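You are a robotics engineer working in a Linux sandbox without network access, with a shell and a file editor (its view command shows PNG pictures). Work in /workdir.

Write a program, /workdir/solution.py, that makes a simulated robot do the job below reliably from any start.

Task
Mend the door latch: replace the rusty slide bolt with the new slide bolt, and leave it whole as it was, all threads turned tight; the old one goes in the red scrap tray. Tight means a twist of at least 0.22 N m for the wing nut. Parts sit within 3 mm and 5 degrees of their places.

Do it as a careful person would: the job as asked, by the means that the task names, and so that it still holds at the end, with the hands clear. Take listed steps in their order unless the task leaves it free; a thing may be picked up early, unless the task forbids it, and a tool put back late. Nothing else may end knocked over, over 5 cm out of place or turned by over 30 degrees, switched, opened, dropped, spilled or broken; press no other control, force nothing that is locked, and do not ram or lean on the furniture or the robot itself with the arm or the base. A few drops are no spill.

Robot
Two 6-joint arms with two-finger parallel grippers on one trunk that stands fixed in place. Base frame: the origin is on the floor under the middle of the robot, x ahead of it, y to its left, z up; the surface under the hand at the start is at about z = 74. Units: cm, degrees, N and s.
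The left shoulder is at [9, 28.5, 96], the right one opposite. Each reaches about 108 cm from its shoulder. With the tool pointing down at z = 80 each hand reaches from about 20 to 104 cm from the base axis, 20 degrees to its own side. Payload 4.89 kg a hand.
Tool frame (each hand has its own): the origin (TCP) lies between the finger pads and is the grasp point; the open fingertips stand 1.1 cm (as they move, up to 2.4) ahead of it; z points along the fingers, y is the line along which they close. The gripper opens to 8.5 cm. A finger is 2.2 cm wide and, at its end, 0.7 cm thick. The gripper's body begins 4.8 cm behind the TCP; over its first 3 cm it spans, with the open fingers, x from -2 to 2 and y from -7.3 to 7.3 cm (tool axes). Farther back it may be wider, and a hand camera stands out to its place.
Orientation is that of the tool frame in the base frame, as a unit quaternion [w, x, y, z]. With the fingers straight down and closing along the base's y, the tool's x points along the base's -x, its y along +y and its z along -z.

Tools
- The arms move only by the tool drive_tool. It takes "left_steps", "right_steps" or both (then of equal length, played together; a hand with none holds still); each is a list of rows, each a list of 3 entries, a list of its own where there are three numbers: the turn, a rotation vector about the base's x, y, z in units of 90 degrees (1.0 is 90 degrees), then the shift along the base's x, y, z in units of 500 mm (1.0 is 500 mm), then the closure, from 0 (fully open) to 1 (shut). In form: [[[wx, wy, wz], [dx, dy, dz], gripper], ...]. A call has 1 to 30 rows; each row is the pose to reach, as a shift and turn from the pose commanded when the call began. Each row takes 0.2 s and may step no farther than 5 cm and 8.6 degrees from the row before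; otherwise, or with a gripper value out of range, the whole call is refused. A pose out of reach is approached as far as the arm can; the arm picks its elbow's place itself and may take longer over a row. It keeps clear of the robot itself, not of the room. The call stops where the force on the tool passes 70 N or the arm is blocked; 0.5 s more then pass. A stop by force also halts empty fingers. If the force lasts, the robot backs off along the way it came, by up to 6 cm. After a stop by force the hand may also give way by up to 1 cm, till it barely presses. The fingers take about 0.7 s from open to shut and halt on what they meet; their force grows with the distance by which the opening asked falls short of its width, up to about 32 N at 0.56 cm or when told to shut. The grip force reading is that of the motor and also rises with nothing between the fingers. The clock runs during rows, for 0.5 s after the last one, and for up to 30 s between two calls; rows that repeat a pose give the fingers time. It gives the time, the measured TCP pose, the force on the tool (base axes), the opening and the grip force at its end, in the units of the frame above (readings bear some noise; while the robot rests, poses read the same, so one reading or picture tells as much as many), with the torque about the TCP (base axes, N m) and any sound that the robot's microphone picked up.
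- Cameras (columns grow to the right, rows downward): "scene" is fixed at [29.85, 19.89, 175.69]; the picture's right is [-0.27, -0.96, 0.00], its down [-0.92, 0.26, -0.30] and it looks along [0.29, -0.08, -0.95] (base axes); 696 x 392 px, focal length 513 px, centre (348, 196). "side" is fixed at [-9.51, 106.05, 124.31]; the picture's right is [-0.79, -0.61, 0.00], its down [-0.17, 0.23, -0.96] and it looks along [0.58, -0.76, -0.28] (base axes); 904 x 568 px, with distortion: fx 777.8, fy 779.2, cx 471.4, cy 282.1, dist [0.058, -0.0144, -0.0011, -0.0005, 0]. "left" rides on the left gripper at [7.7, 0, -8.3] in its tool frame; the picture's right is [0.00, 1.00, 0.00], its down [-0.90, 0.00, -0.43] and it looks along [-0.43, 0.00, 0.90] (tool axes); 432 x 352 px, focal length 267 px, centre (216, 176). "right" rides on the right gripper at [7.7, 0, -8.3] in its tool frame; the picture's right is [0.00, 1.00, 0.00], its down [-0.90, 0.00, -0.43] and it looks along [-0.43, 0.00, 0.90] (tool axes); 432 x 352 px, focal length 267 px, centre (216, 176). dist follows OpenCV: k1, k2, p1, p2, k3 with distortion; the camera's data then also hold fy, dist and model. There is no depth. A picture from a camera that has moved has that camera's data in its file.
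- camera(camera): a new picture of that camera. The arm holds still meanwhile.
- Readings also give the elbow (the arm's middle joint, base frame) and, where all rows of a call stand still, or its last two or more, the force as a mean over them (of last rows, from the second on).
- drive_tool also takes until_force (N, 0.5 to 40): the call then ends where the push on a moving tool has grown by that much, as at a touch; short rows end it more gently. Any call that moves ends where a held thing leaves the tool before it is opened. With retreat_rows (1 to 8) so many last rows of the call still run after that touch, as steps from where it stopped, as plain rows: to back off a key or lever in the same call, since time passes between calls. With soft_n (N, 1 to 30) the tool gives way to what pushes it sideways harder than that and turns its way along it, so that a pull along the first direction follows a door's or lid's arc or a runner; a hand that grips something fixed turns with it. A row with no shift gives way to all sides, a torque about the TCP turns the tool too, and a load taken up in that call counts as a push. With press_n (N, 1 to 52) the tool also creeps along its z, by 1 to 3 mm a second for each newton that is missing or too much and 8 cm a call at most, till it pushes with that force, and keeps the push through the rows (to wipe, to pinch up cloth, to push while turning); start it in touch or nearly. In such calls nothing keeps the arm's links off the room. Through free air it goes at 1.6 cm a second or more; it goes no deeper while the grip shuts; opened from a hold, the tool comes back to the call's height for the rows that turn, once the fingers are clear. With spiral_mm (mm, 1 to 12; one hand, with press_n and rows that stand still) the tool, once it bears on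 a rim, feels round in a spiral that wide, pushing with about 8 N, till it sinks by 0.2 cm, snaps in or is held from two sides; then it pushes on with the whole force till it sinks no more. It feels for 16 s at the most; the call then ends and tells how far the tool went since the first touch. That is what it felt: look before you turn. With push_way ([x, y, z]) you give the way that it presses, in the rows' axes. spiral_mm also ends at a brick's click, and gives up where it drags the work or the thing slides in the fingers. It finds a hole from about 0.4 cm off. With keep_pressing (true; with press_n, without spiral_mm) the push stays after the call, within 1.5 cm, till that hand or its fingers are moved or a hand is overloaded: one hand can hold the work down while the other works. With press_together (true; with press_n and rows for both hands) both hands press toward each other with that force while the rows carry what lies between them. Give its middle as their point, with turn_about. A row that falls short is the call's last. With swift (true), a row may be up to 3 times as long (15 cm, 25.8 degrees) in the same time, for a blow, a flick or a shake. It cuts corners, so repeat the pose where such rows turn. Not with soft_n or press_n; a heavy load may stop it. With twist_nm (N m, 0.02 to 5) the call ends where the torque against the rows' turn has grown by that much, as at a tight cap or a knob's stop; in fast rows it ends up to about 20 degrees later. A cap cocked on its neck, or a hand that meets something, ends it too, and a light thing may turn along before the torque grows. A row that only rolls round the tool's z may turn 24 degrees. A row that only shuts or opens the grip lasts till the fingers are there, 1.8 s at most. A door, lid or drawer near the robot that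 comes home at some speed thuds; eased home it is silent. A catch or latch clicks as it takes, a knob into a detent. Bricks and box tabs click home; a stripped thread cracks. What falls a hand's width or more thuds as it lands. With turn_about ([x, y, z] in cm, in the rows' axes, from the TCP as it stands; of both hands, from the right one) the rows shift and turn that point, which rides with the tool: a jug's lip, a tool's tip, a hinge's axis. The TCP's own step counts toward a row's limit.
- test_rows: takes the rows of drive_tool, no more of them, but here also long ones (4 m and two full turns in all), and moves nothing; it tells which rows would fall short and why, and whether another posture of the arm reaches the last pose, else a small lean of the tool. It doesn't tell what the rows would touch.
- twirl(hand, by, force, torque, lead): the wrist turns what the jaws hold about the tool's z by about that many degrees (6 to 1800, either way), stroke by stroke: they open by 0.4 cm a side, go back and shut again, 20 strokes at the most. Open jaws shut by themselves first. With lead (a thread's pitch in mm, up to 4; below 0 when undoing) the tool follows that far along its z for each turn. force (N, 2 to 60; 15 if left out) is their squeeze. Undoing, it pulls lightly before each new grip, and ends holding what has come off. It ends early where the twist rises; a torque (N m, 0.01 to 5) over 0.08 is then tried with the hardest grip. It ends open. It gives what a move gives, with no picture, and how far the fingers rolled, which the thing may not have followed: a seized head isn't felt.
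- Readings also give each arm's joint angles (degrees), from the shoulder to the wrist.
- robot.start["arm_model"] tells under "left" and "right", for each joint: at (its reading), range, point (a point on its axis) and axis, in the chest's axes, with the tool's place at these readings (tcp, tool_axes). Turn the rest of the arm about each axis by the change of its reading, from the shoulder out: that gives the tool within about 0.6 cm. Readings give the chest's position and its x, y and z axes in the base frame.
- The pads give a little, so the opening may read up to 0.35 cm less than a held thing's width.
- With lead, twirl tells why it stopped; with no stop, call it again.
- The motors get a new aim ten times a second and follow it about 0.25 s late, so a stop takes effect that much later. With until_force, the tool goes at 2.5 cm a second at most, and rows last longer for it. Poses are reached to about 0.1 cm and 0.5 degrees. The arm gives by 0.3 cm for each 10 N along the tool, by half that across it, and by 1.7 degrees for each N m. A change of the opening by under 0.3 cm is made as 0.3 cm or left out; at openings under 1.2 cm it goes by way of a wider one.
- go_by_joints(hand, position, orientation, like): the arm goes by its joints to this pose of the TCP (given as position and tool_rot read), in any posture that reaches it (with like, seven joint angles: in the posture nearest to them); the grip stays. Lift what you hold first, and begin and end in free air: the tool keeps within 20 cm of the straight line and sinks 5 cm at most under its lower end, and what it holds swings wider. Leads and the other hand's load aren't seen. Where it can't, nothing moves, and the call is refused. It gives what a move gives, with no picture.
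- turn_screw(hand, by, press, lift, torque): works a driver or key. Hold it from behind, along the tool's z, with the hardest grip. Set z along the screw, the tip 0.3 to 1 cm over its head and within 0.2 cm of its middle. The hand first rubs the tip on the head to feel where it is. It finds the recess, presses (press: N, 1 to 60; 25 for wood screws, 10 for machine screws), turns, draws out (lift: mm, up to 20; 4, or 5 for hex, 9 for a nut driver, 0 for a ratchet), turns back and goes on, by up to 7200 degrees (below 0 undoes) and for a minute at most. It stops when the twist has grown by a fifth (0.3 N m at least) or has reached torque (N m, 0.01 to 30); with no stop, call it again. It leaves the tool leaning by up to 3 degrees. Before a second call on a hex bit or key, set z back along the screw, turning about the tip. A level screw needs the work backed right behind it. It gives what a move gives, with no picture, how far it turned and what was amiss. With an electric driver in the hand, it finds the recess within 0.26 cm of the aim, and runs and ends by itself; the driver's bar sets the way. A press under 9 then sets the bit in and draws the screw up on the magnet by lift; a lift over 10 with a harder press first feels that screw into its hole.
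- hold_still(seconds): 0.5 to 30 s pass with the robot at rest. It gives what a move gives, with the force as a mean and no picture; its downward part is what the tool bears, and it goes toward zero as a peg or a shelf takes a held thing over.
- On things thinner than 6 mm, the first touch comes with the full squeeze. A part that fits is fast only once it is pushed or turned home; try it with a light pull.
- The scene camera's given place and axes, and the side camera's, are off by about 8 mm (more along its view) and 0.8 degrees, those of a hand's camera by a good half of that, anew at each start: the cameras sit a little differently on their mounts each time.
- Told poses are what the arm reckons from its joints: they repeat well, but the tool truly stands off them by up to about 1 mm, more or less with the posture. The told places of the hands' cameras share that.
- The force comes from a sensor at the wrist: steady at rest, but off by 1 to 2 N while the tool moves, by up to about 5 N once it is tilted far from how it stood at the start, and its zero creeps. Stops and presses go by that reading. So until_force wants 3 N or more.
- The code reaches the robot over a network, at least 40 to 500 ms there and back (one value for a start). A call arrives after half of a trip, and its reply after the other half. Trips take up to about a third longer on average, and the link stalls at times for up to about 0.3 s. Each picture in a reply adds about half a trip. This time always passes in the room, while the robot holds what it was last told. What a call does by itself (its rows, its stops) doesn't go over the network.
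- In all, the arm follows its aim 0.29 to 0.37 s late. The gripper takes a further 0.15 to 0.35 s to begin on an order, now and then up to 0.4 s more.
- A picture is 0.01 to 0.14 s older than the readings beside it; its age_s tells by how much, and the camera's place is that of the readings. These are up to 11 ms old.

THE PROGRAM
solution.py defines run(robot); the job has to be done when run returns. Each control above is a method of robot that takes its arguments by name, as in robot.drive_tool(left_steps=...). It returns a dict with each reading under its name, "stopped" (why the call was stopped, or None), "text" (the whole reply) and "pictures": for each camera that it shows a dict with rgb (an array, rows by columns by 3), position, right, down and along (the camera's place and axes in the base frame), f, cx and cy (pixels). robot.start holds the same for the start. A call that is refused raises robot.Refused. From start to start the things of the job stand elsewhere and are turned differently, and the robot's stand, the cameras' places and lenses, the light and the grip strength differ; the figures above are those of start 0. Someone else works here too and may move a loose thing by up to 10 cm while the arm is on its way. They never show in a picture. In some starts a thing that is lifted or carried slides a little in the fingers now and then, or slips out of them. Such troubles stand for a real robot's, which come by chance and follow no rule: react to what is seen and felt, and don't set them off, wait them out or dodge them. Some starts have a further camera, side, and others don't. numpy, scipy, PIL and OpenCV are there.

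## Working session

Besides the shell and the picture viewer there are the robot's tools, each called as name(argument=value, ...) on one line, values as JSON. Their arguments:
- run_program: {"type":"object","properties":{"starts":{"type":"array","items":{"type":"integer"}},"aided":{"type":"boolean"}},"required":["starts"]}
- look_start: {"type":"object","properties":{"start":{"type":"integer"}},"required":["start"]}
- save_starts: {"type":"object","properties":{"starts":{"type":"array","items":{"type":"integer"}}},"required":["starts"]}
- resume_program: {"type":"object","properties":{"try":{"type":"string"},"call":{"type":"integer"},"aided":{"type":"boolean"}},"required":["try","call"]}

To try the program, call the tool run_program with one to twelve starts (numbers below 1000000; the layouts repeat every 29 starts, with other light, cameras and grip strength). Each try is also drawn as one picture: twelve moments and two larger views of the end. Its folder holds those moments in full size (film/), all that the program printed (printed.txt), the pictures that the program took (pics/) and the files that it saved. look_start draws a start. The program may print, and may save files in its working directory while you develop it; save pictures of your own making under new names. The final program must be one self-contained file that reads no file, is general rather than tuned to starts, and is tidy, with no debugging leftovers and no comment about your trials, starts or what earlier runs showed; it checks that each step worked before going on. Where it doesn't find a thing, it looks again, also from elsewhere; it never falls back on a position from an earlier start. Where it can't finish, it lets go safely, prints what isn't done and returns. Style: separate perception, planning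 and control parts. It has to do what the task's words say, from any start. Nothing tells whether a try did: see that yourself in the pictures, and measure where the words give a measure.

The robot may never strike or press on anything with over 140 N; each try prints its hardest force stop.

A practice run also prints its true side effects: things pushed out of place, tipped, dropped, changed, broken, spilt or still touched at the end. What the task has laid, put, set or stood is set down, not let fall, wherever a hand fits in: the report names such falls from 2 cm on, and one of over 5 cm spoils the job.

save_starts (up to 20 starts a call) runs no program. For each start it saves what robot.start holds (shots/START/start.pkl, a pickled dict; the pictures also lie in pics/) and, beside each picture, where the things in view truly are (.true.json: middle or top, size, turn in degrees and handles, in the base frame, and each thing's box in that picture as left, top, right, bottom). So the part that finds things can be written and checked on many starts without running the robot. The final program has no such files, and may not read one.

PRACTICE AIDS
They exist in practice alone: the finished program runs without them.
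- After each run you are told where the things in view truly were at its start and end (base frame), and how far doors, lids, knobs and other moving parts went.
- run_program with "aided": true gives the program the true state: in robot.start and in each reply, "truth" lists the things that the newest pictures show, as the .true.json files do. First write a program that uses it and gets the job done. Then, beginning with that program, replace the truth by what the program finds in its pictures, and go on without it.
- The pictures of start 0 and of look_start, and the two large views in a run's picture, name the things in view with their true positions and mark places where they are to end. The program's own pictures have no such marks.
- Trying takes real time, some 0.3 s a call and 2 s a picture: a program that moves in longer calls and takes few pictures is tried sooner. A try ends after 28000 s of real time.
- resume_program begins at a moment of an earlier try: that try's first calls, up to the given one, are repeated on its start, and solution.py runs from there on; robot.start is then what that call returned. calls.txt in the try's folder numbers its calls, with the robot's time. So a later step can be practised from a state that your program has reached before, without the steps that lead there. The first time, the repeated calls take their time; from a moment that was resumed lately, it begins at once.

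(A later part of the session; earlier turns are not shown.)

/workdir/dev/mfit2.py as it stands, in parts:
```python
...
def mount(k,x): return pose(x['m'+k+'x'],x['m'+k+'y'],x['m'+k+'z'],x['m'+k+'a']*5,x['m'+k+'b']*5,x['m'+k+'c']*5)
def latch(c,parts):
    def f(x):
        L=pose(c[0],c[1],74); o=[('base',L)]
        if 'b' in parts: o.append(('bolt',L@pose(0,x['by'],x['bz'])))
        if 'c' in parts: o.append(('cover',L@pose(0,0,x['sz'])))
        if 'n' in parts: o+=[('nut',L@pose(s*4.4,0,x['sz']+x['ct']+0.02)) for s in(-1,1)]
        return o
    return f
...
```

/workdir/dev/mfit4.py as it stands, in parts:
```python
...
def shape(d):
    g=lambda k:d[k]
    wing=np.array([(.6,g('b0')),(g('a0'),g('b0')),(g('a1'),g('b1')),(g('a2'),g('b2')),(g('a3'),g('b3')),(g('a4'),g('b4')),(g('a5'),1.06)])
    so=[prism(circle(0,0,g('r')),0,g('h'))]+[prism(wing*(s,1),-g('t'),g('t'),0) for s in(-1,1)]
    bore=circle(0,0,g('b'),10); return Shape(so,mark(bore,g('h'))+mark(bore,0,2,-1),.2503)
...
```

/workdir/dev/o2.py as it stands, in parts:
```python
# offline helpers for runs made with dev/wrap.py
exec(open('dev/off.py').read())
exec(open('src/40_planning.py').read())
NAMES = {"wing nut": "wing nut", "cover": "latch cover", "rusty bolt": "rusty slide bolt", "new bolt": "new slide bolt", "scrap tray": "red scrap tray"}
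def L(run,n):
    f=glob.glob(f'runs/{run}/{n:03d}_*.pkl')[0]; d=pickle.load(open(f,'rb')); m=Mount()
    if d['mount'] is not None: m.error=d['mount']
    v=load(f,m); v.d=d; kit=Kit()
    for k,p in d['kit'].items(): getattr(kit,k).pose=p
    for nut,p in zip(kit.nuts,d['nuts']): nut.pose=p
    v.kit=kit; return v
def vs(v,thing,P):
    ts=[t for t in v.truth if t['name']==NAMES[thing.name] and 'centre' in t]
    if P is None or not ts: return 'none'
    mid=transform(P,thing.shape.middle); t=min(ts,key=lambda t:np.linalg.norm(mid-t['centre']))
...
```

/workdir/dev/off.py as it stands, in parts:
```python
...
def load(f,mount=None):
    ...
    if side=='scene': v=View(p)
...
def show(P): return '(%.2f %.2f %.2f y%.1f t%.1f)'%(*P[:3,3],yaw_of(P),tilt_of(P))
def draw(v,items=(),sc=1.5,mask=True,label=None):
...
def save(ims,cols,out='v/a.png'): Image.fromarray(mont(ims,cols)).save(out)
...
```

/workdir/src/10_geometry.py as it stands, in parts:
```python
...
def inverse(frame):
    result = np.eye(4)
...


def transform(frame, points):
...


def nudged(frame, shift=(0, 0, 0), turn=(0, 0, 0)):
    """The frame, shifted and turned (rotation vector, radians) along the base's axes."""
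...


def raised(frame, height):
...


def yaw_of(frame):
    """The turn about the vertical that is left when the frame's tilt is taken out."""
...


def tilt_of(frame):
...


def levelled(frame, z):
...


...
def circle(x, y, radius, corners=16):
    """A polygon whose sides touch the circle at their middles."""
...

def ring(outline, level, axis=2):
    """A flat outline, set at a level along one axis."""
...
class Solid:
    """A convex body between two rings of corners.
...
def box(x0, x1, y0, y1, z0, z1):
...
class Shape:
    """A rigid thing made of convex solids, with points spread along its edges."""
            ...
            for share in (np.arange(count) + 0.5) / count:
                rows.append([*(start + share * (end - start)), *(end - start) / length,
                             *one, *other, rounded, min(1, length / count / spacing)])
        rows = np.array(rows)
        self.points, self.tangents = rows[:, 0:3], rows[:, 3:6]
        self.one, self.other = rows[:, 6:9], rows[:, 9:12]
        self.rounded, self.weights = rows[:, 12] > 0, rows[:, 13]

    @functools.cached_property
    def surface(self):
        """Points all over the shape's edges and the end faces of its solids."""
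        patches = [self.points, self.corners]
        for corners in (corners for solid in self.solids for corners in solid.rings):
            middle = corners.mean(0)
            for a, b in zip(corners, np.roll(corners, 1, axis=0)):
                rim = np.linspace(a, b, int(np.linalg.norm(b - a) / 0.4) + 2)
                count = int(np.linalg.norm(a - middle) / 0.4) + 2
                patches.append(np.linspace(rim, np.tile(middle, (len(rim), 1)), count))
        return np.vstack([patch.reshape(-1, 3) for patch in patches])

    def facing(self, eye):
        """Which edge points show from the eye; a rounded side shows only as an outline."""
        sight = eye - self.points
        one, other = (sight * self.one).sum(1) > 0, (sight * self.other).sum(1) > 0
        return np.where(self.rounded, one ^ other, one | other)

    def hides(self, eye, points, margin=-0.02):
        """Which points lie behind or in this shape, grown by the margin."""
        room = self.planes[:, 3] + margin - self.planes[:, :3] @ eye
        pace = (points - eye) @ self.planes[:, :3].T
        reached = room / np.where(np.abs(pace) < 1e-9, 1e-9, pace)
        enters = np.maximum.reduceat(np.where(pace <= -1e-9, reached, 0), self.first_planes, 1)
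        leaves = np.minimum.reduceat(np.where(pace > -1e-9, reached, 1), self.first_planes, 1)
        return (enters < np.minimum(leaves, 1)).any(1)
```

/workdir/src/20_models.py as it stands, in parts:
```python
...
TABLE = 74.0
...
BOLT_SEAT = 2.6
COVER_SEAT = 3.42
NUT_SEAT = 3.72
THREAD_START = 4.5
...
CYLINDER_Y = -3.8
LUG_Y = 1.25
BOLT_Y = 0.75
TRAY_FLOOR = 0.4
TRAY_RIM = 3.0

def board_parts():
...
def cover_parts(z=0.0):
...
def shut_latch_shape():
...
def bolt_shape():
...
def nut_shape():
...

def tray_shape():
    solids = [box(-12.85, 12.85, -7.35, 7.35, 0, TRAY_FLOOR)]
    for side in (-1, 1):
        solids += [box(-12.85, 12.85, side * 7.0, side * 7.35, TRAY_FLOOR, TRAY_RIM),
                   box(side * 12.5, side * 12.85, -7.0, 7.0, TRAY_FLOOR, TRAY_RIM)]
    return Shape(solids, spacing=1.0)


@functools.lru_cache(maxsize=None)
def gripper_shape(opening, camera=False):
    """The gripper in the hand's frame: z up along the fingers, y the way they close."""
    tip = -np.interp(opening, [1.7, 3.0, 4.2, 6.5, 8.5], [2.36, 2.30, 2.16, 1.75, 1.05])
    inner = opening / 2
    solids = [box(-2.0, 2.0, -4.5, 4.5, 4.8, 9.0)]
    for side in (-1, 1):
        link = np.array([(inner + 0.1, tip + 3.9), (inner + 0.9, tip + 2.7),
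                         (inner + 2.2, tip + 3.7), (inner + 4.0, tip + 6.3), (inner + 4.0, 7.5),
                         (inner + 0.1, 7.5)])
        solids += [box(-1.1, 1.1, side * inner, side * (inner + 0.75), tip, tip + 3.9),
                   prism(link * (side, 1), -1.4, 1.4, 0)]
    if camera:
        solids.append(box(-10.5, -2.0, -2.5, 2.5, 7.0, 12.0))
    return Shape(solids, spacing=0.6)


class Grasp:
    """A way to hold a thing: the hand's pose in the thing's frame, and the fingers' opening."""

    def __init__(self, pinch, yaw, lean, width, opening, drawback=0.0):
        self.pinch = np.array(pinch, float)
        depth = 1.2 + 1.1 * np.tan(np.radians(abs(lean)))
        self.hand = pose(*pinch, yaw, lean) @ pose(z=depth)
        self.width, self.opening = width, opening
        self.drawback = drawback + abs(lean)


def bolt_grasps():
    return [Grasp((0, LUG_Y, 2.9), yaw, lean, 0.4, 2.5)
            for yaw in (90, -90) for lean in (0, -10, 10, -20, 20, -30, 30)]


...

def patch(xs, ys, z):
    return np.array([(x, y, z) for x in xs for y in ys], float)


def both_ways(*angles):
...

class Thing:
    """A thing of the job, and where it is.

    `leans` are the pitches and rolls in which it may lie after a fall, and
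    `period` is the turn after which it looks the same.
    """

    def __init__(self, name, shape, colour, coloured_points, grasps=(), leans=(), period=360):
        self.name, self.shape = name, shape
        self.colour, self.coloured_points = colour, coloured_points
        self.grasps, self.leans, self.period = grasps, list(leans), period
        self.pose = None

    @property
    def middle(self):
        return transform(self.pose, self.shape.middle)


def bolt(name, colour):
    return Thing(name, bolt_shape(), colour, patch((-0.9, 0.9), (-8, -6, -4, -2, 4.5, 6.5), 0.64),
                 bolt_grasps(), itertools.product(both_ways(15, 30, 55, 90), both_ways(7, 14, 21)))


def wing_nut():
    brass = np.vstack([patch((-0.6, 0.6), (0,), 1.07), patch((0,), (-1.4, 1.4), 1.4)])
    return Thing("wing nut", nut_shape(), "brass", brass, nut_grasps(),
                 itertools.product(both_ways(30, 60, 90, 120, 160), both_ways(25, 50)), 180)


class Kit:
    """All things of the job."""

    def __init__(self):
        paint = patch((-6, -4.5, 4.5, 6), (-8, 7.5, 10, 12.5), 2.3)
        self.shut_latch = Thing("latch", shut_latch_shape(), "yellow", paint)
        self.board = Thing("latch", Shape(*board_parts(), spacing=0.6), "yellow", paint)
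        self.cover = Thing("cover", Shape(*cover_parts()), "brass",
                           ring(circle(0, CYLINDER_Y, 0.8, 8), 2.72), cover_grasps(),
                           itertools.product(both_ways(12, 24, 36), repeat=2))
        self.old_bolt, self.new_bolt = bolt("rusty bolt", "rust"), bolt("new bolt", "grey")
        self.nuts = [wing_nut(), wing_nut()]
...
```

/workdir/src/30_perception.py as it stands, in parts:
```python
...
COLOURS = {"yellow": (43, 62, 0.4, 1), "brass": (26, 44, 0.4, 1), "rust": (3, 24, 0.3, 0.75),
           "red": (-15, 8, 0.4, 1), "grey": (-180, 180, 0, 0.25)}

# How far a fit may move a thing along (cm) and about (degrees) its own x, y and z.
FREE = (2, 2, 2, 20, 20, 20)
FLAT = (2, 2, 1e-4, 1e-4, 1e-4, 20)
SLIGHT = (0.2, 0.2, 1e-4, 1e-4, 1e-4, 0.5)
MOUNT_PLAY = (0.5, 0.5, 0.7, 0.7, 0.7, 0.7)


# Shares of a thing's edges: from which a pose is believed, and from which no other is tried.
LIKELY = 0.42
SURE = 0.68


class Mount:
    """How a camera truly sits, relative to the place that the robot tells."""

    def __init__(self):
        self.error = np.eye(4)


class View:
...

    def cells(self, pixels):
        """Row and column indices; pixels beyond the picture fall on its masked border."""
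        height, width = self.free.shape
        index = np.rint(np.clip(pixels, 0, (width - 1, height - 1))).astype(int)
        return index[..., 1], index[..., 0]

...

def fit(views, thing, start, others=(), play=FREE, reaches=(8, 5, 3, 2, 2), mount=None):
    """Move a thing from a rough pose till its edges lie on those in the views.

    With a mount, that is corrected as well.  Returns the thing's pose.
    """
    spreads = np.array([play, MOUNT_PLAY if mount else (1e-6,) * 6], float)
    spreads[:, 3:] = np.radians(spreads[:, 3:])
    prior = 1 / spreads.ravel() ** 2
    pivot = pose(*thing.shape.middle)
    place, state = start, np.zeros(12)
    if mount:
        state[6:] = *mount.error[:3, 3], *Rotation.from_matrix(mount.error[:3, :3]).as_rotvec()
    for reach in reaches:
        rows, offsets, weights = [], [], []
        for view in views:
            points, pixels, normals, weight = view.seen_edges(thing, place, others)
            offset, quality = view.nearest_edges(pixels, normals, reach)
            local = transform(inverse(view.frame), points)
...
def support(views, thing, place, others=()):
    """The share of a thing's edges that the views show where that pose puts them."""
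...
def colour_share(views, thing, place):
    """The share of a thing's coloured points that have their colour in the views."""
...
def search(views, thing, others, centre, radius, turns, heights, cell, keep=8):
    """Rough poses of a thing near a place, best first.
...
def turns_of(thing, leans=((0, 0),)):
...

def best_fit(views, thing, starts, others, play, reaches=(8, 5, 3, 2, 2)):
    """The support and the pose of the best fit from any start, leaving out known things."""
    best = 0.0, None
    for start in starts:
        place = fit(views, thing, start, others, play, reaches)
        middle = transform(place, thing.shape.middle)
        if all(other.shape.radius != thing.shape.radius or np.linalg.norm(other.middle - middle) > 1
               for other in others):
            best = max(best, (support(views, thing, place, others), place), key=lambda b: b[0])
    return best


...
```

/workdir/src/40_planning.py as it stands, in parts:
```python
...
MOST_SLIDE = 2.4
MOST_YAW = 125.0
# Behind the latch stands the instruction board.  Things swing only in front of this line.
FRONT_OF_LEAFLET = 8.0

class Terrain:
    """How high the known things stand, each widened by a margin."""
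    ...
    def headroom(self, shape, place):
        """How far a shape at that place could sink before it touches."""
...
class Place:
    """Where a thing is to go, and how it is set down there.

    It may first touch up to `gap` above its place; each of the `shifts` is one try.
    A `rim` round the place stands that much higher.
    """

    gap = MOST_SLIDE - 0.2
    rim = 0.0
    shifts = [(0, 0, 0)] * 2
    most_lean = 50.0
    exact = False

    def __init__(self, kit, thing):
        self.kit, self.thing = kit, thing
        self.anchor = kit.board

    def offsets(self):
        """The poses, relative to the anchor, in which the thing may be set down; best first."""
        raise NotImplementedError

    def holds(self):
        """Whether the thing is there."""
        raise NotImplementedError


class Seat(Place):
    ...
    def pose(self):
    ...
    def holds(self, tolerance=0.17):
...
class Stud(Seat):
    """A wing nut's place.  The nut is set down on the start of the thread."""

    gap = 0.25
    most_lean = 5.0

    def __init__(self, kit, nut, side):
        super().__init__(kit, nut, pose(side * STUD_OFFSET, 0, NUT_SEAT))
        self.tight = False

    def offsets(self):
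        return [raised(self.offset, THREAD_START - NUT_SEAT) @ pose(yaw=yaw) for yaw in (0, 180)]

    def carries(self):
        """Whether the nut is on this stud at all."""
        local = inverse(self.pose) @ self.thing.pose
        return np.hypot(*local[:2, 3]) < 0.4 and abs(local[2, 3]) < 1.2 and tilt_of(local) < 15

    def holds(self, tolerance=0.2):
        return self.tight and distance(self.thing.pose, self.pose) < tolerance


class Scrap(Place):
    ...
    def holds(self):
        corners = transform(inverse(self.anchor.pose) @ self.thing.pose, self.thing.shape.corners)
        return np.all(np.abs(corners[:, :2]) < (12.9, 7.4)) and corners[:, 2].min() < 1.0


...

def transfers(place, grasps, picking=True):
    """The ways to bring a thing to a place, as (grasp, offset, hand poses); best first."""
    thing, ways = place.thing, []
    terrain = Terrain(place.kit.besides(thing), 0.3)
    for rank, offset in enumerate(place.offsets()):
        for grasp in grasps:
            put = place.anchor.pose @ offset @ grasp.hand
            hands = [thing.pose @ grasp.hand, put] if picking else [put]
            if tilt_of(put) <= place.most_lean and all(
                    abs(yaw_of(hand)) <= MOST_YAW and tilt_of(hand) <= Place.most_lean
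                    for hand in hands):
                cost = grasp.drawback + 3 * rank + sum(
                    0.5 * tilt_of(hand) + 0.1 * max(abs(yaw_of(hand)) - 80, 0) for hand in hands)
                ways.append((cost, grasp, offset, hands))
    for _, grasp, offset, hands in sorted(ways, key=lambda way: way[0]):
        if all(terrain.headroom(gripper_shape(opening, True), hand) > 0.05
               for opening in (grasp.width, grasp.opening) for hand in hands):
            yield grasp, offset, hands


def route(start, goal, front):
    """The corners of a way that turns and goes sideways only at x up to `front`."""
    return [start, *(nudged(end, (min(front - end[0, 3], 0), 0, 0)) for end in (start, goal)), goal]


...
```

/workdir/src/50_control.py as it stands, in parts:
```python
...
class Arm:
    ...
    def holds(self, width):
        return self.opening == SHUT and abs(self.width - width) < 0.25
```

View /workdir/v/a.png

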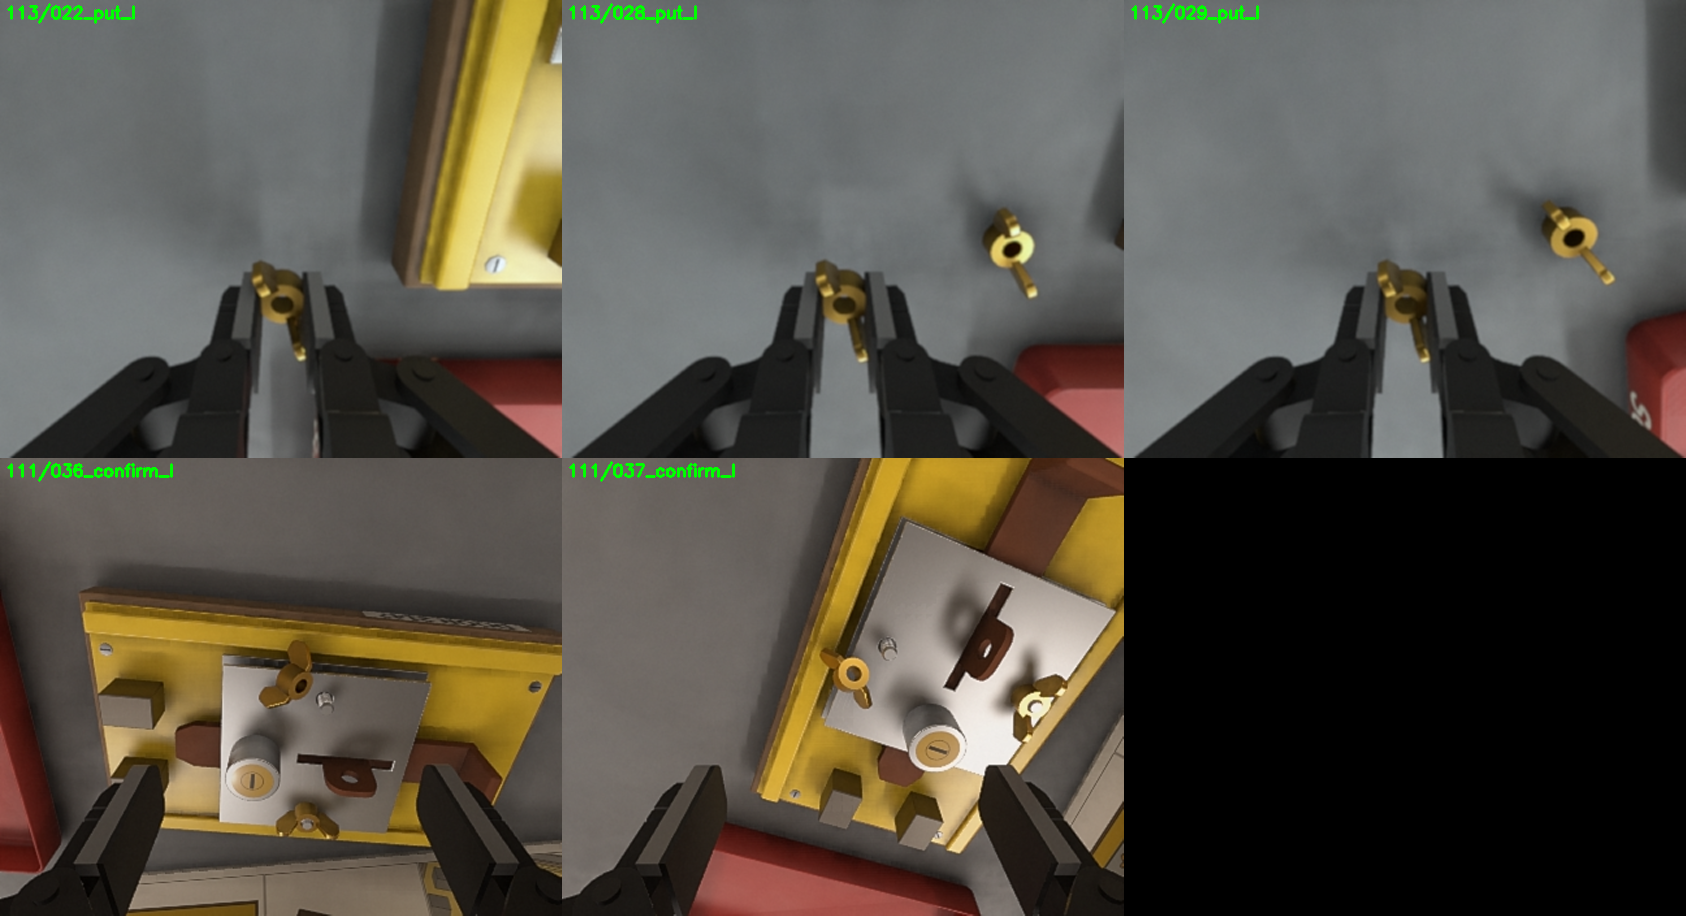

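```bash
cd /workdir; cat > dev/ed.py <<'E'
def sub(p,a,b):
    s=open(p).read(); assert s.count(a)==1,(p,a,s.count(a)); open(p,'w').write(s.replace(a,b))
def span(p,a,z,b):
    s=open(p).read(); assert s.count(a)==1,(p,a,s.count(a)); i=s.index(a); j=s.index(z,i) if z else len(s); open(p,'w').write(s[:i]+b+s[j:])
G,M,R,P,C,J=['src/'+f for f in '10_geometry.py 20_models.py 30_perception.py 40_planning.py 50_control.py 60_job.py'.split()]
E
python3 - <<'E'
exec(open('dev/ed.py').read())
# ---- models
sub(M,'''@functools.lru_cache(maxsize=None)
def gripper_shape''','''def leaflet_shape():
    """The instruction sheet, which leans back behind the latch.  Its origin is at its foot."""
    face = np.array([(0, -21, 0), (0, 21, 0), (13.4, 21, 26.5), (13.4, -21, 26.5)], float)
    return Shape([Solid(face, face + (0.3, 0, 0))], spacing=1.0)


def fingertip_level(opening):
    return -np.interp(opening, [1.7, 3.0, 4.2, 6.5, 8.5], [2.36, 2.30, 2.16, 1.75, 1.05])


@functools.lru_cache(maxsize=None)
def gripper_shape''')
sub(M,'''    tip = -np.interp(opening, [1.7, 3.0, 4.2, 6.5, 8.5], [2.36, 2.30, 2.16, 1.75, 1.05])
    inner = opening / 2
''','''    tip, inner = fingertip_level(opening), opening / 2
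''')
span(M,"class Grasp:","def patch",'''class Grasp:
    """A way to hold a thing: the hand's pose in the thing's frame, and the width it grips."""

    def __init__(self, hand, pinch, width, drawback=0.0):
        self.hand, self.pinch, self.drawback = hand, np.array(pinch, float), drawback
        self.width, self.opening = width, max(width + 1.5, 2.5)


def upright_grasps(pinch, width, yaws, leans, drawback_across=0.0):
    return [Grasp(pose(*pinch, yaw, lean) @ pose(z=1.2 + 1.1 * np.tan(np.radians(abs(lean)))),
                  pinch, width, abs(lean) + drawback_across * abs(np.sin(np.radians(yaw))))
            for yaw in yaws for lean in both_ways(*leans)]


''')
span(M,"class Thing:",None,'''class Thing:
    """A thing of the job, and where it is.

    `period` is the turn after which it looks the same.  `leans` are the pitches and
    rolls in which it may lie after a fall, and `pinches` are pairs of points
    between which it can be gripped then.
    """

    def __init__(self, name, shape, colour, coloured_points, period=360,
                 grasps=(), leans=(), pinches=()):
        self.name, self.shape, self.period = name, shape, period
        self.colour, self.coloured_points = colour, coloured_points
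        self.grasps, self.leans, self.pinches = list(grasps), list(leans), np.array(pinches, float)
        self.pose = None

    @property
    def middle(self):
        return transform(self.pose, self.shape.middle)


def bolt(name, colour):
    return Thing(name, bolt_shape(), colour, patch((-0.9, 0.9), (-8, -6, -4, -2, 4.5, 6.5), 0.64),
                 grasps=upright_grasps((0, LUG_Y, 2.9), 0.4, (90, -90), (10, 20, 30)),
                 leans=itertools.product(both_ways(15, 30, 55, 90), both_ways(7, 14, 21)),
                 pinches=[((0, -1.7, 0), (0, -1.7, 0.64)), ((-1.58, -1.7, 0.3), (1.58, -1.7, 0.3))])


def cover():
    return Thing("cover", Shape(*cover_parts()), "brass", ring(circle(0, CYLINDER_Y, 0.8, 8), 2.72),
                 grasps=upright_grasps((0, CYLINDER_Y, 1.7), 3.2, range(0, 360, 30), (15, 30), 20),
                 leans=itertools.product(both_ways(12, 24, 36), repeat=2))


def wing_nut():
    brass = np.vstack([patch((-0.6, 0.6), (0,), 1.07), patch((0,), (-1.4, 1.4), 1.4)])
    return Thing("wing nut", nut_shape(), "brass", brass, period=180,
                 grasps=upright_grasps((0, 0, 1.52), 1.67, (90, -90), (20,)),
                 leans=itertools.product(both_ways(30, 60, 90, 120, 160), both_ways(25, 50)),
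                 pinches=[((0, -2.03, 1.5), (0, 2.03, 1.5)), ((-0.83, 0, 0.6), (0.83, 0, 0.6))])


class Kit:
    """All things of the job."""

    def __init__(self):
        paint = patch((-6, -4.5, 4.5, 6), (-8, 7.5, 10, 12.5), 2.3)
        self.shut_latch = Thing("latch", shut_latch_shape(), "yellow", paint)
        self.board = Thing("latch", Shape(*board_parts(), spacing=0.6), "yellow", paint)
        self.cover, self.nuts = cover(), [wing_nut(), wing_nut()]
        self.old_bolt, self.new_bolt = bolt("rusty bolt", "rust"), bolt("new bolt", "grey")
        self.tray = Thing("scrap tray", tray_shape(), "red",
                          patch((-11, -4, 4, 11), (-5.5, 5.5), TRAY_FLOOR), period=180)
        self.leaflet = Thing("leaflet", leaflet_shape(), "cream",
                             patch((0.5,), np.linspace(-20, 20, 12), 1.0))

    def besides(self, thing=None):
        """The other things whose places are known."""
        things = [self.board, self.cover, self.old_bolt, self.new_bolt, self.tray, self.leaflet,
                  *self.nuts]
        return [other for other in things if other is not thing and other.pose is not None]

    def levels_for(self, thing, point):
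        """The heights at which a thing can lie flat there: on the ground, or in its seat."""
        in_tray = thing is not self.tray and self.tray.pose is not None and np.all(
            np.abs(transform(inverse(self.tray.pose), point)[:2]) < TRAY_HALF_SIZE)
        return TABLE + np.array([TRAY_FLOOR * in_tray, BOLT_SEAT, COVER_SEAT, NUT_SEAT])
''')
span(M,"def tray_shape","def leaflet_shape",'''def tray_shape():
    (x, y), wall = TRAY_HALF_SIZE, 0.35
    solids = [box(-x, x, -y, y, 0, TRAY_FLOOR)]
    for side in (-1, 1):
        solids += [box(-x, x, side * (y - wall), side * y, TRAY_FLOOR, TRAY_RIM),
                   box(side * (x - wall), side * x, wall - y, y - wall, TRAY_FLOOR, TRAY_RIM)]
    return Shape(solids, spacing=1.0)


''')
sub(M,"TRAY_FLOOR = 0.4\n","TRAY_HALF_SIZE = (12.85, 7.35)\nTRAY_FLOOR = 0.4\n")
# ---- perception
sub(R,'''"red": (-15, 8, 0.4, 1), "grey": (-180, 180, 0, 0.25)}''','''"red": (-15, 8, 0.4, 1), "cream": (15, 70, 0.08, 1), "grey": (-180, 180, 0, 0.25)}''')
sub(R,"# How far a fit may move a thing along (cm) and about (degrees) its own x, y and z.","# How far a fit may move a thing along (cm) and about (degrees) x, y and z.")
span(R,'''MOUNT_PLAY = (0.5''',"class Mount",'''MOUNT_PLAY = (0.5, 0.5, 0.7, 0.7, 0.7, 0.7)

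# Shares of a thing's edges that must show: to correct its pose, to take it as found,
# and to try no other pose.
LIKELY = 0.42
FOUND = 0.5
SURE = 0.68


''')
sub(R,'''    def cells(self, pixels):
        """Row''','''    def blank_out(self, thing):
        """Ignore the part of the picture that a thing covers, if its place is known."""
        if thing.pose is not None:
            points = transform(thing.pose, thing.shape.points)
            points = points[transform(inverse(self.frame), points)[:, 2] > 2]
            if len(points):
                outline = self.outline(points)
                cv2.fillConvexPoly(self.free, outline, 0)
                cv2.polylines(self.free, [outline], True, 0, self.free.shape[1] // 30)
        return self

    def cells(self, pixels):
        """Row''')
sub(R,'''def fit(views, thing, start, others=(), play=FREE, reaches=(8, 5, 3, 2, 2), mount=None):
    """Move a thing from a rough pose till its edges lie on those in the views.

    With a mount, that is corrected as well.  Returns the thing's pose.
''','''def fit(views, thing, start, others, play, reaches=(8, 5, 3, 2, 2), axes=None, mount=None):
    """Move a thing from a rough pose till its edges lie on those in the views.

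    The play is along the given axes, else the base's.  With a mount, that is
    corrected as well.  Returns the thing's pose.
''')
sub(R,'''    pivot = pose(*thing.shape.middle)
    place, state''','''    pivot = inverse(start) if axes is None else inverse(start) @ axes
    pivot[:3, 3] = thing.shape.middle
    place, state''')
span(R,"def best_fit",None,'''def possible(thing, place, others):
    """Whether a thing can be there: not sunk into the table, and not where its twin is."""
    middle = transform(place, thing.shape.middle)
    twins = [other for other in others if other.shape.radius == thing.shape.radius]
    return (transform(place, thing.shape.corners)[:, 2].min() > TABLE - 0.8
            and all(np.linalg.norm(twin.middle - middle) > 1 for twin in twins))


def best_fit(views, thing, starts, others, *how):
    """The support and the pose of the best fit from any of the starts."""
    places = [fit(views, thing, start, others, *how) for start in starts]
    return max([(support(views, thing, place, others), place) for place in places
                if possible(thing, place, others)], key=lambda entry: entry[0], default=(0.0, None))


def recognise(views, thing, kit, centre, expected=None):
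    """A thing's pose from views of the ground round a centre, or None.

    It is sought where it is expected, then upright nearby, then as after a fall.
    """
    cell, others = 0.2 if thing.shape.radius < 5 else 0.35, kit.besides(thing)

    def candidates():
        yield [] if expected is None else [expected]
        yield search(views, thing, others, centre, 12, turns_of(thing), (TABLE, TABLE + 6), cell)
        if thing.leans:
            yield search(views, thing, others, centre, 9, turns_of(thing, thing.leans),
                         (TABLE, TABLE + 4), 1.5 * cell, keep=12)

    score, place = 0.0, None
    for starts in candidates():
        score, place = max((score, place), best_fit(views, thing, starts, others, FREE),
                           key=lambda entry: entry[0])
        if score > SURE:
            break
    if score < FOUND:
        return None
    levels = kit.levels_for(thing, place[:3, 3])
    level = levels[np.abs(levels - place[2, 3]).argmin()]
    if tilt_of(place) < 8 and abs(level - place[2, 3]) < (0.6 if level == levels[0] else 0.25):
        flat = fit(views, thing, levelled(place, level), others, FLAT, (5, 3, 2, 2))
        if support(views, thing, flat, others) > score - (0.12 if level == levels[0] else 0.05):
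            return flat
    return place


def pose_in_hand(view, thing, expected, hand):
    """The support and the pose of a held thing, which may have slid or turned in the fingers."""
    pivot = hand @ pose(z=-1.2)

    def attempt(play, *choices):
        starts = [pivot @ pose(x, 0, -slide, yaw, pitch) @ inverse(pivot) @ expected
                  for x, slide, yaw, pitch in itertools.product(*choices)]
        return best_fit([view], thing, starts, (), play, (7, 4, 3, 2, 2), hand)

    slides = 0.4 * np.arange(6)
    slid = attempt((0.05, 0.1, 0.6, 1e-4, 1e-4, 5), [0], slides, both_ways(3, 12, 22), [0])
    turned = attempt((0.1, 0.1, 0.6, 2, 10, 5), [0], slides[::2], [0], [0])
    if max(slid[0], turned[0]) < 0.55:
        turned = attempt((0.3, 0.1, 1, 2, 10, 10), both_ways(0.5, 1), slides[::2],
                         both_ways(12), both_ways(8, 20))
    return turned if turned[0] > slid[0] + 0.08 else slid
''')
# ---- planning
sub(P,"MOST_YAW = 125.0\n","MOST_YAW = 125.0\nMOST_LEAN = 50.0\n")
sub(P,"# Behind the latch stands the instruction board.  Things swing only in front of this line.","# Behind the latch stands the leaflet.  Things swing only up to this far behind its middle.")
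sub(P,"    most_lean = 50.0\n","")
sub(P,'''    def offsets(self):
        """The poses, relative''','''    def offsets(self, grasp):
        """The poses, relative''')
sub(P,'''    def offsets(self):
        return [self.offset]''','''    def offsets(self, grasp):
        return [self.offset]''')
sub(P,"    most_lean = 5.0\n","")
sub(P,'''    def offsets(self):
        return [raised(self.offset, THREAD_START - NUT_SEAT) @ pose(yaw=yaw) for yaw in (0, 180)]
''','''    def offsets(self, grasp):
        """The hand stands upright, with a clockwise half turn ahead of it."""
        offset = raised(self.offset, THREAD_START - NUT_SEAT) @ pose(yaw=90 - yaw_of(grasp.hand))
        return [offset] if tilt_of(grasp.hand) < 5 else []
''')
sub(P,'''    def offsets(self):
        return [pose(z=TRAY''','''    def offsets(self, grasp):
        return [pose(z=TRAY''')
sub(P,"np.abs(corners[:, :2]) < (12.9, 7.4))","np.abs(corners[:, :2]) < TRAY_HALF_SIZE)")
span(P,'''    def offsets(self):
        room''',"    def holds(self):\n        corners = transform(inverse(self.anchor.pose) @ self.thing.pose, self.thing.shape.corners)\n        return (tilt",'''    @functools.cached_property
    def point(self):
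        room = max(np.hypot(*self.thing.shape.corners[:, :2].T).max() + 1.5, 5.0)
        taken = np.vstack([transform(inverse(self.anchor.pose) @ other.pose, other.shape.points)
                           for other in self.kit.besides(self.thing)] + list(self.shunned))
        points = patch(np.arange(-31, -12), np.arange(-26, 27), 0)
        gaps = np.array([np.hypot(*(taken - point)[:, :2].T).min() for point in points])
        costs = np.hypot(*(points[:, :2] - self.wish).T) + 100 * np.maximum(room - gaps, 0)
        return points[costs.argmin()]

    def offsets(self, grasp):
        """The thing is set down as upright as the hand can lean for."""
        axis = np.cross(grasp.hand[:3, 2], (0, 0, 1)) + 1e-9
        excess = np.radians(max(tilt_of(grasp.hand) - (MOST_LEAN - 2), 0))
        tipped = nudged(np.eye(4), turn=excess * axis / np.linalg.norm(axis))
        tipped = raised(tipped, -transform(tipped, self.thing.shape.corners)[:, 2].min())
        return [pose(*self.point, yaw) @ tipped for yaw in both_ways(45, 90, 135) + [180]]

''')
span(P,"def transfers","def route",'''def grasps_as_it_lies(thing, terrain):
    """Grasps from above for a thing that has tipped over, as deep as the ground allows."""
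    grasps = []
    for pinch in thing.pinches:
        contacts = transform(thing.pose, pinch)
        for x, y, z in (contacts[1] - contacts[0], contacts[0] - contacts[1]):
            yaw, slope = np.degrees([np.arctan2(-x, y), np.arctan2(z, np.hypot(x, y))])
            if abs(slope) > 45:
                continue
            for lean, roll in itertools.product(both_ways(15), (0, slope / 2, slope)):
                hand = pose(*contacts.mean(0), yaw, 0, roll) @ pose(pitch=lean) @ pose(z=1.2)
                width = round(abs(hand[:3, 1] @ (x, y, z)), 1)
                grasp = Grasp(hand, pinch.mean(0), width)
                hand = raised(hand, max(0.06 - headroom_of(grasp, hand, terrain), 0))
                bite = transform(inverse(hand), contacts)[:, 2].min() - fingertip_level(width)
                if bite > 0 and abs(slope - roll) < 25:
                    grasps.append(Grasp(inverse(thing.pose) @ hand, grasp.pinch, width,
                                        abs(lean) + 60 * max(0.5 - bite, 0)))
    return grasps


def headroom_of(grasp, hand, terrain):
    return min(terrain.headroom(gripper_shape(opening, True), hand)
               for opening in (grasp.width, grasp.opening))


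def transfers(place, grasp_in_use=None):
    """The ways to bring a thing to a place, as (grasp, offset, hand poses); best first."""
    thing, ways = place.thing, []
    terrain = Terrain(place.kit.besides(thing), 0.3)
    grasps = thing.grasps + (grasps_as_it_lies(thing, terrain) if tilt_of(thing.pose) > 30 else [])
    for grasp in [grasp_in_use] if grasp_in_use else grasps:
        for rank, offset in enumerate(place.offsets(grasp)):
            hands = [place.anchor.pose @ offset @ grasp.hand]
            hands += [] if grasp_in_use else [thing.pose @ grasp.hand]
            if all(abs(yaw_of(hand)) <= MOST_YAW and tilt_of(hand) <= MOST_LEAN for hand in hands):
                cost = grasp.drawback + 3 * rank + 2 * tilt_of(offset) + sum(
                    0.5 * tilt_of(hand) + 0.1 * max(abs(yaw_of(hand)) - 80, 0) for hand in hands)
                ways.append((cost, grasp, offset, hands))
    for _, grasp, offset, hands in sorted(ways, key=lambda way: way[0]):
        if all(headroom_of(grasp, hand, terrain) > 0.05 for hand in hands):
            yield grasp, offset, hands


''')
sub(C,"abs(self.width - width) < 0.25","-0.35 < self.width - width < 0.4 and self.width > 0.2")
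E
cat > /tmp/t.py <<'E'
exec(open('dev/o2.py').read())
import os
TR={4:(90.4,2.5,-90),8:(93.9,9.6,-86),10:(96.7,-12.9,-92),12:(90.2,-6.4,-89),15:(97,.6,-92),18:(87.8,8.9,-96),20:(90.6,15.6,-92),21:(87,15.6,-80),22:(90.6,-7.2,-89),13:(92,6.3,-81),24:(96.9,6.2,-78),26:(95.8,11.1,-90),28:(91.5,2.2,-93),7:(97.6,18.9,-90)}
ims=[]
for d in sorted(glob.glob('runs/01[23]_start*')):
    run=d[5:]; s=int(run.split('start')[1]); last=L(run,15); kit=last.kit
    vs_=[L(run,n) for n in (3,4,5,6)]; m=L(run,9) 
    side=vs_[0].name[-5]
    err_=[pickle.load(open(f,'rb'))['mount'] for f in sorted(glob.glob(f'{d}/*_{side}.pkl'))[7:8]]
    for v in vs_: v.mount.error=err_[0] if err_ else vs_[-1].mount.error
    lf=kit.leaflet; t=time.time(); B=kit.board.pose
    turns=[pose(yaw=y) for y in range(-18,19,3)]
    st=search(vs_[:2],lf,[kit.board],B[:2,3]+(22,0),16,turns,(TABLE,)*2,0.6)
    sc,P=best_fit(vs_[:2],lf,st,[],FLAT,(14,10,7,5,3,2))
    c=transform(P,(9.65,0,0)); T=TR.get(s%29)
    print(run,'%.2f'%sc,'col %.2f'%colour_share(vs_[:2],lf,P),show(P),'foot %.1f'%(P[0,3]-B[0,3]),T and (np.array([c[0]-T[0],c[1]-T[1],yaw_of(P)-T[2]-90])),'%.1fs'%(time.time()-t))
    lf.pose=P; v=L(run,14); ims.append(draw(v.blank_out(lf),[(lf,P)],0.65))
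save(ims,4)
E
python3 /tmp/t.py
```

```text
012_start0 0.87 col 1.00 (83.36 15.56 74.00 y-3.4 t0.0) foot 13.8 None 0.6s
012_start10 0.81 col 1.00 (87.30 -12.54 74.00 y-1.8 t0.0) foot 17.9 [0.25 0.06 0.19] 0.5s
012_start5 0.80 col 1.00 (91.29 -5.88 74.00 y-3.6 t0.0) foot 16.9 None 0.5s
013_start100 0.90 col 1.00 (82.93 4.63 74.00 y9.5 t0.0) foot 13.4 [ 0.45 -0.08  0.49] 0.6s
013_start102 0.87 col 1.00 (87.71 0.83 74.00 y-1.9 t0.0) foot 13.1 [ 0.36 -0.08  0.13] 0.5s
013_start103 0.84 col 1.00 (93.08 9.41 74.00 y11.4 t0.0) foot 13.5 None 0.5s
013_start106 0.83 col 1.00 (91.70 -1.87 74.00 y-1.2 t0.0) foot 17.2 None 0.6s
013_start108 0.88 col 1.00 (77.79 14.19 74.00 y9.9 t0.0) foot 13.3 [ 0.3   0.25 -0.13] 0.5s
013_start109 0.92 col 1.00 (81.12 -6.98 74.00 y1.6 t0.0) foot 16.7 [0.17 0.48 0.57] 0.5s
013_start111 0.92 col 1.00 (87.94 4.26 74.00 y12.0 t0.0) foot 13.4 [ 0.48  0.06 -0.02] 0.6s
013_start113 0.94 col 1.00 (86.58 11.42 74.00 y0.2 t0.0) foot 17.1 [0.43 0.36 0.19] 0.5s
013_start115 0.84 col 1.00 (82.35 2.61 74.00 y-2.9 t0.0) foot 17.8 [ 0.49 -0.08  0.08] 0.5s
013_start118 0.89 col 1.00 (82.10 14.42 74.00 y3.8 t0.0) foot 12.5 None 0.6s
013_start120 0.89 col 1.00 (80.97 2.65 74.00 y-0.4 t0.0) foot 11.5 [ 0.22  0.08 -0.44] 0.5s
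013_start123 0.78 col 1.00 (88.19 20.48 74.00 y-0.3 t0.0) foot 18.7 [ 0.24  1.53 -0.31] 0.5s
```

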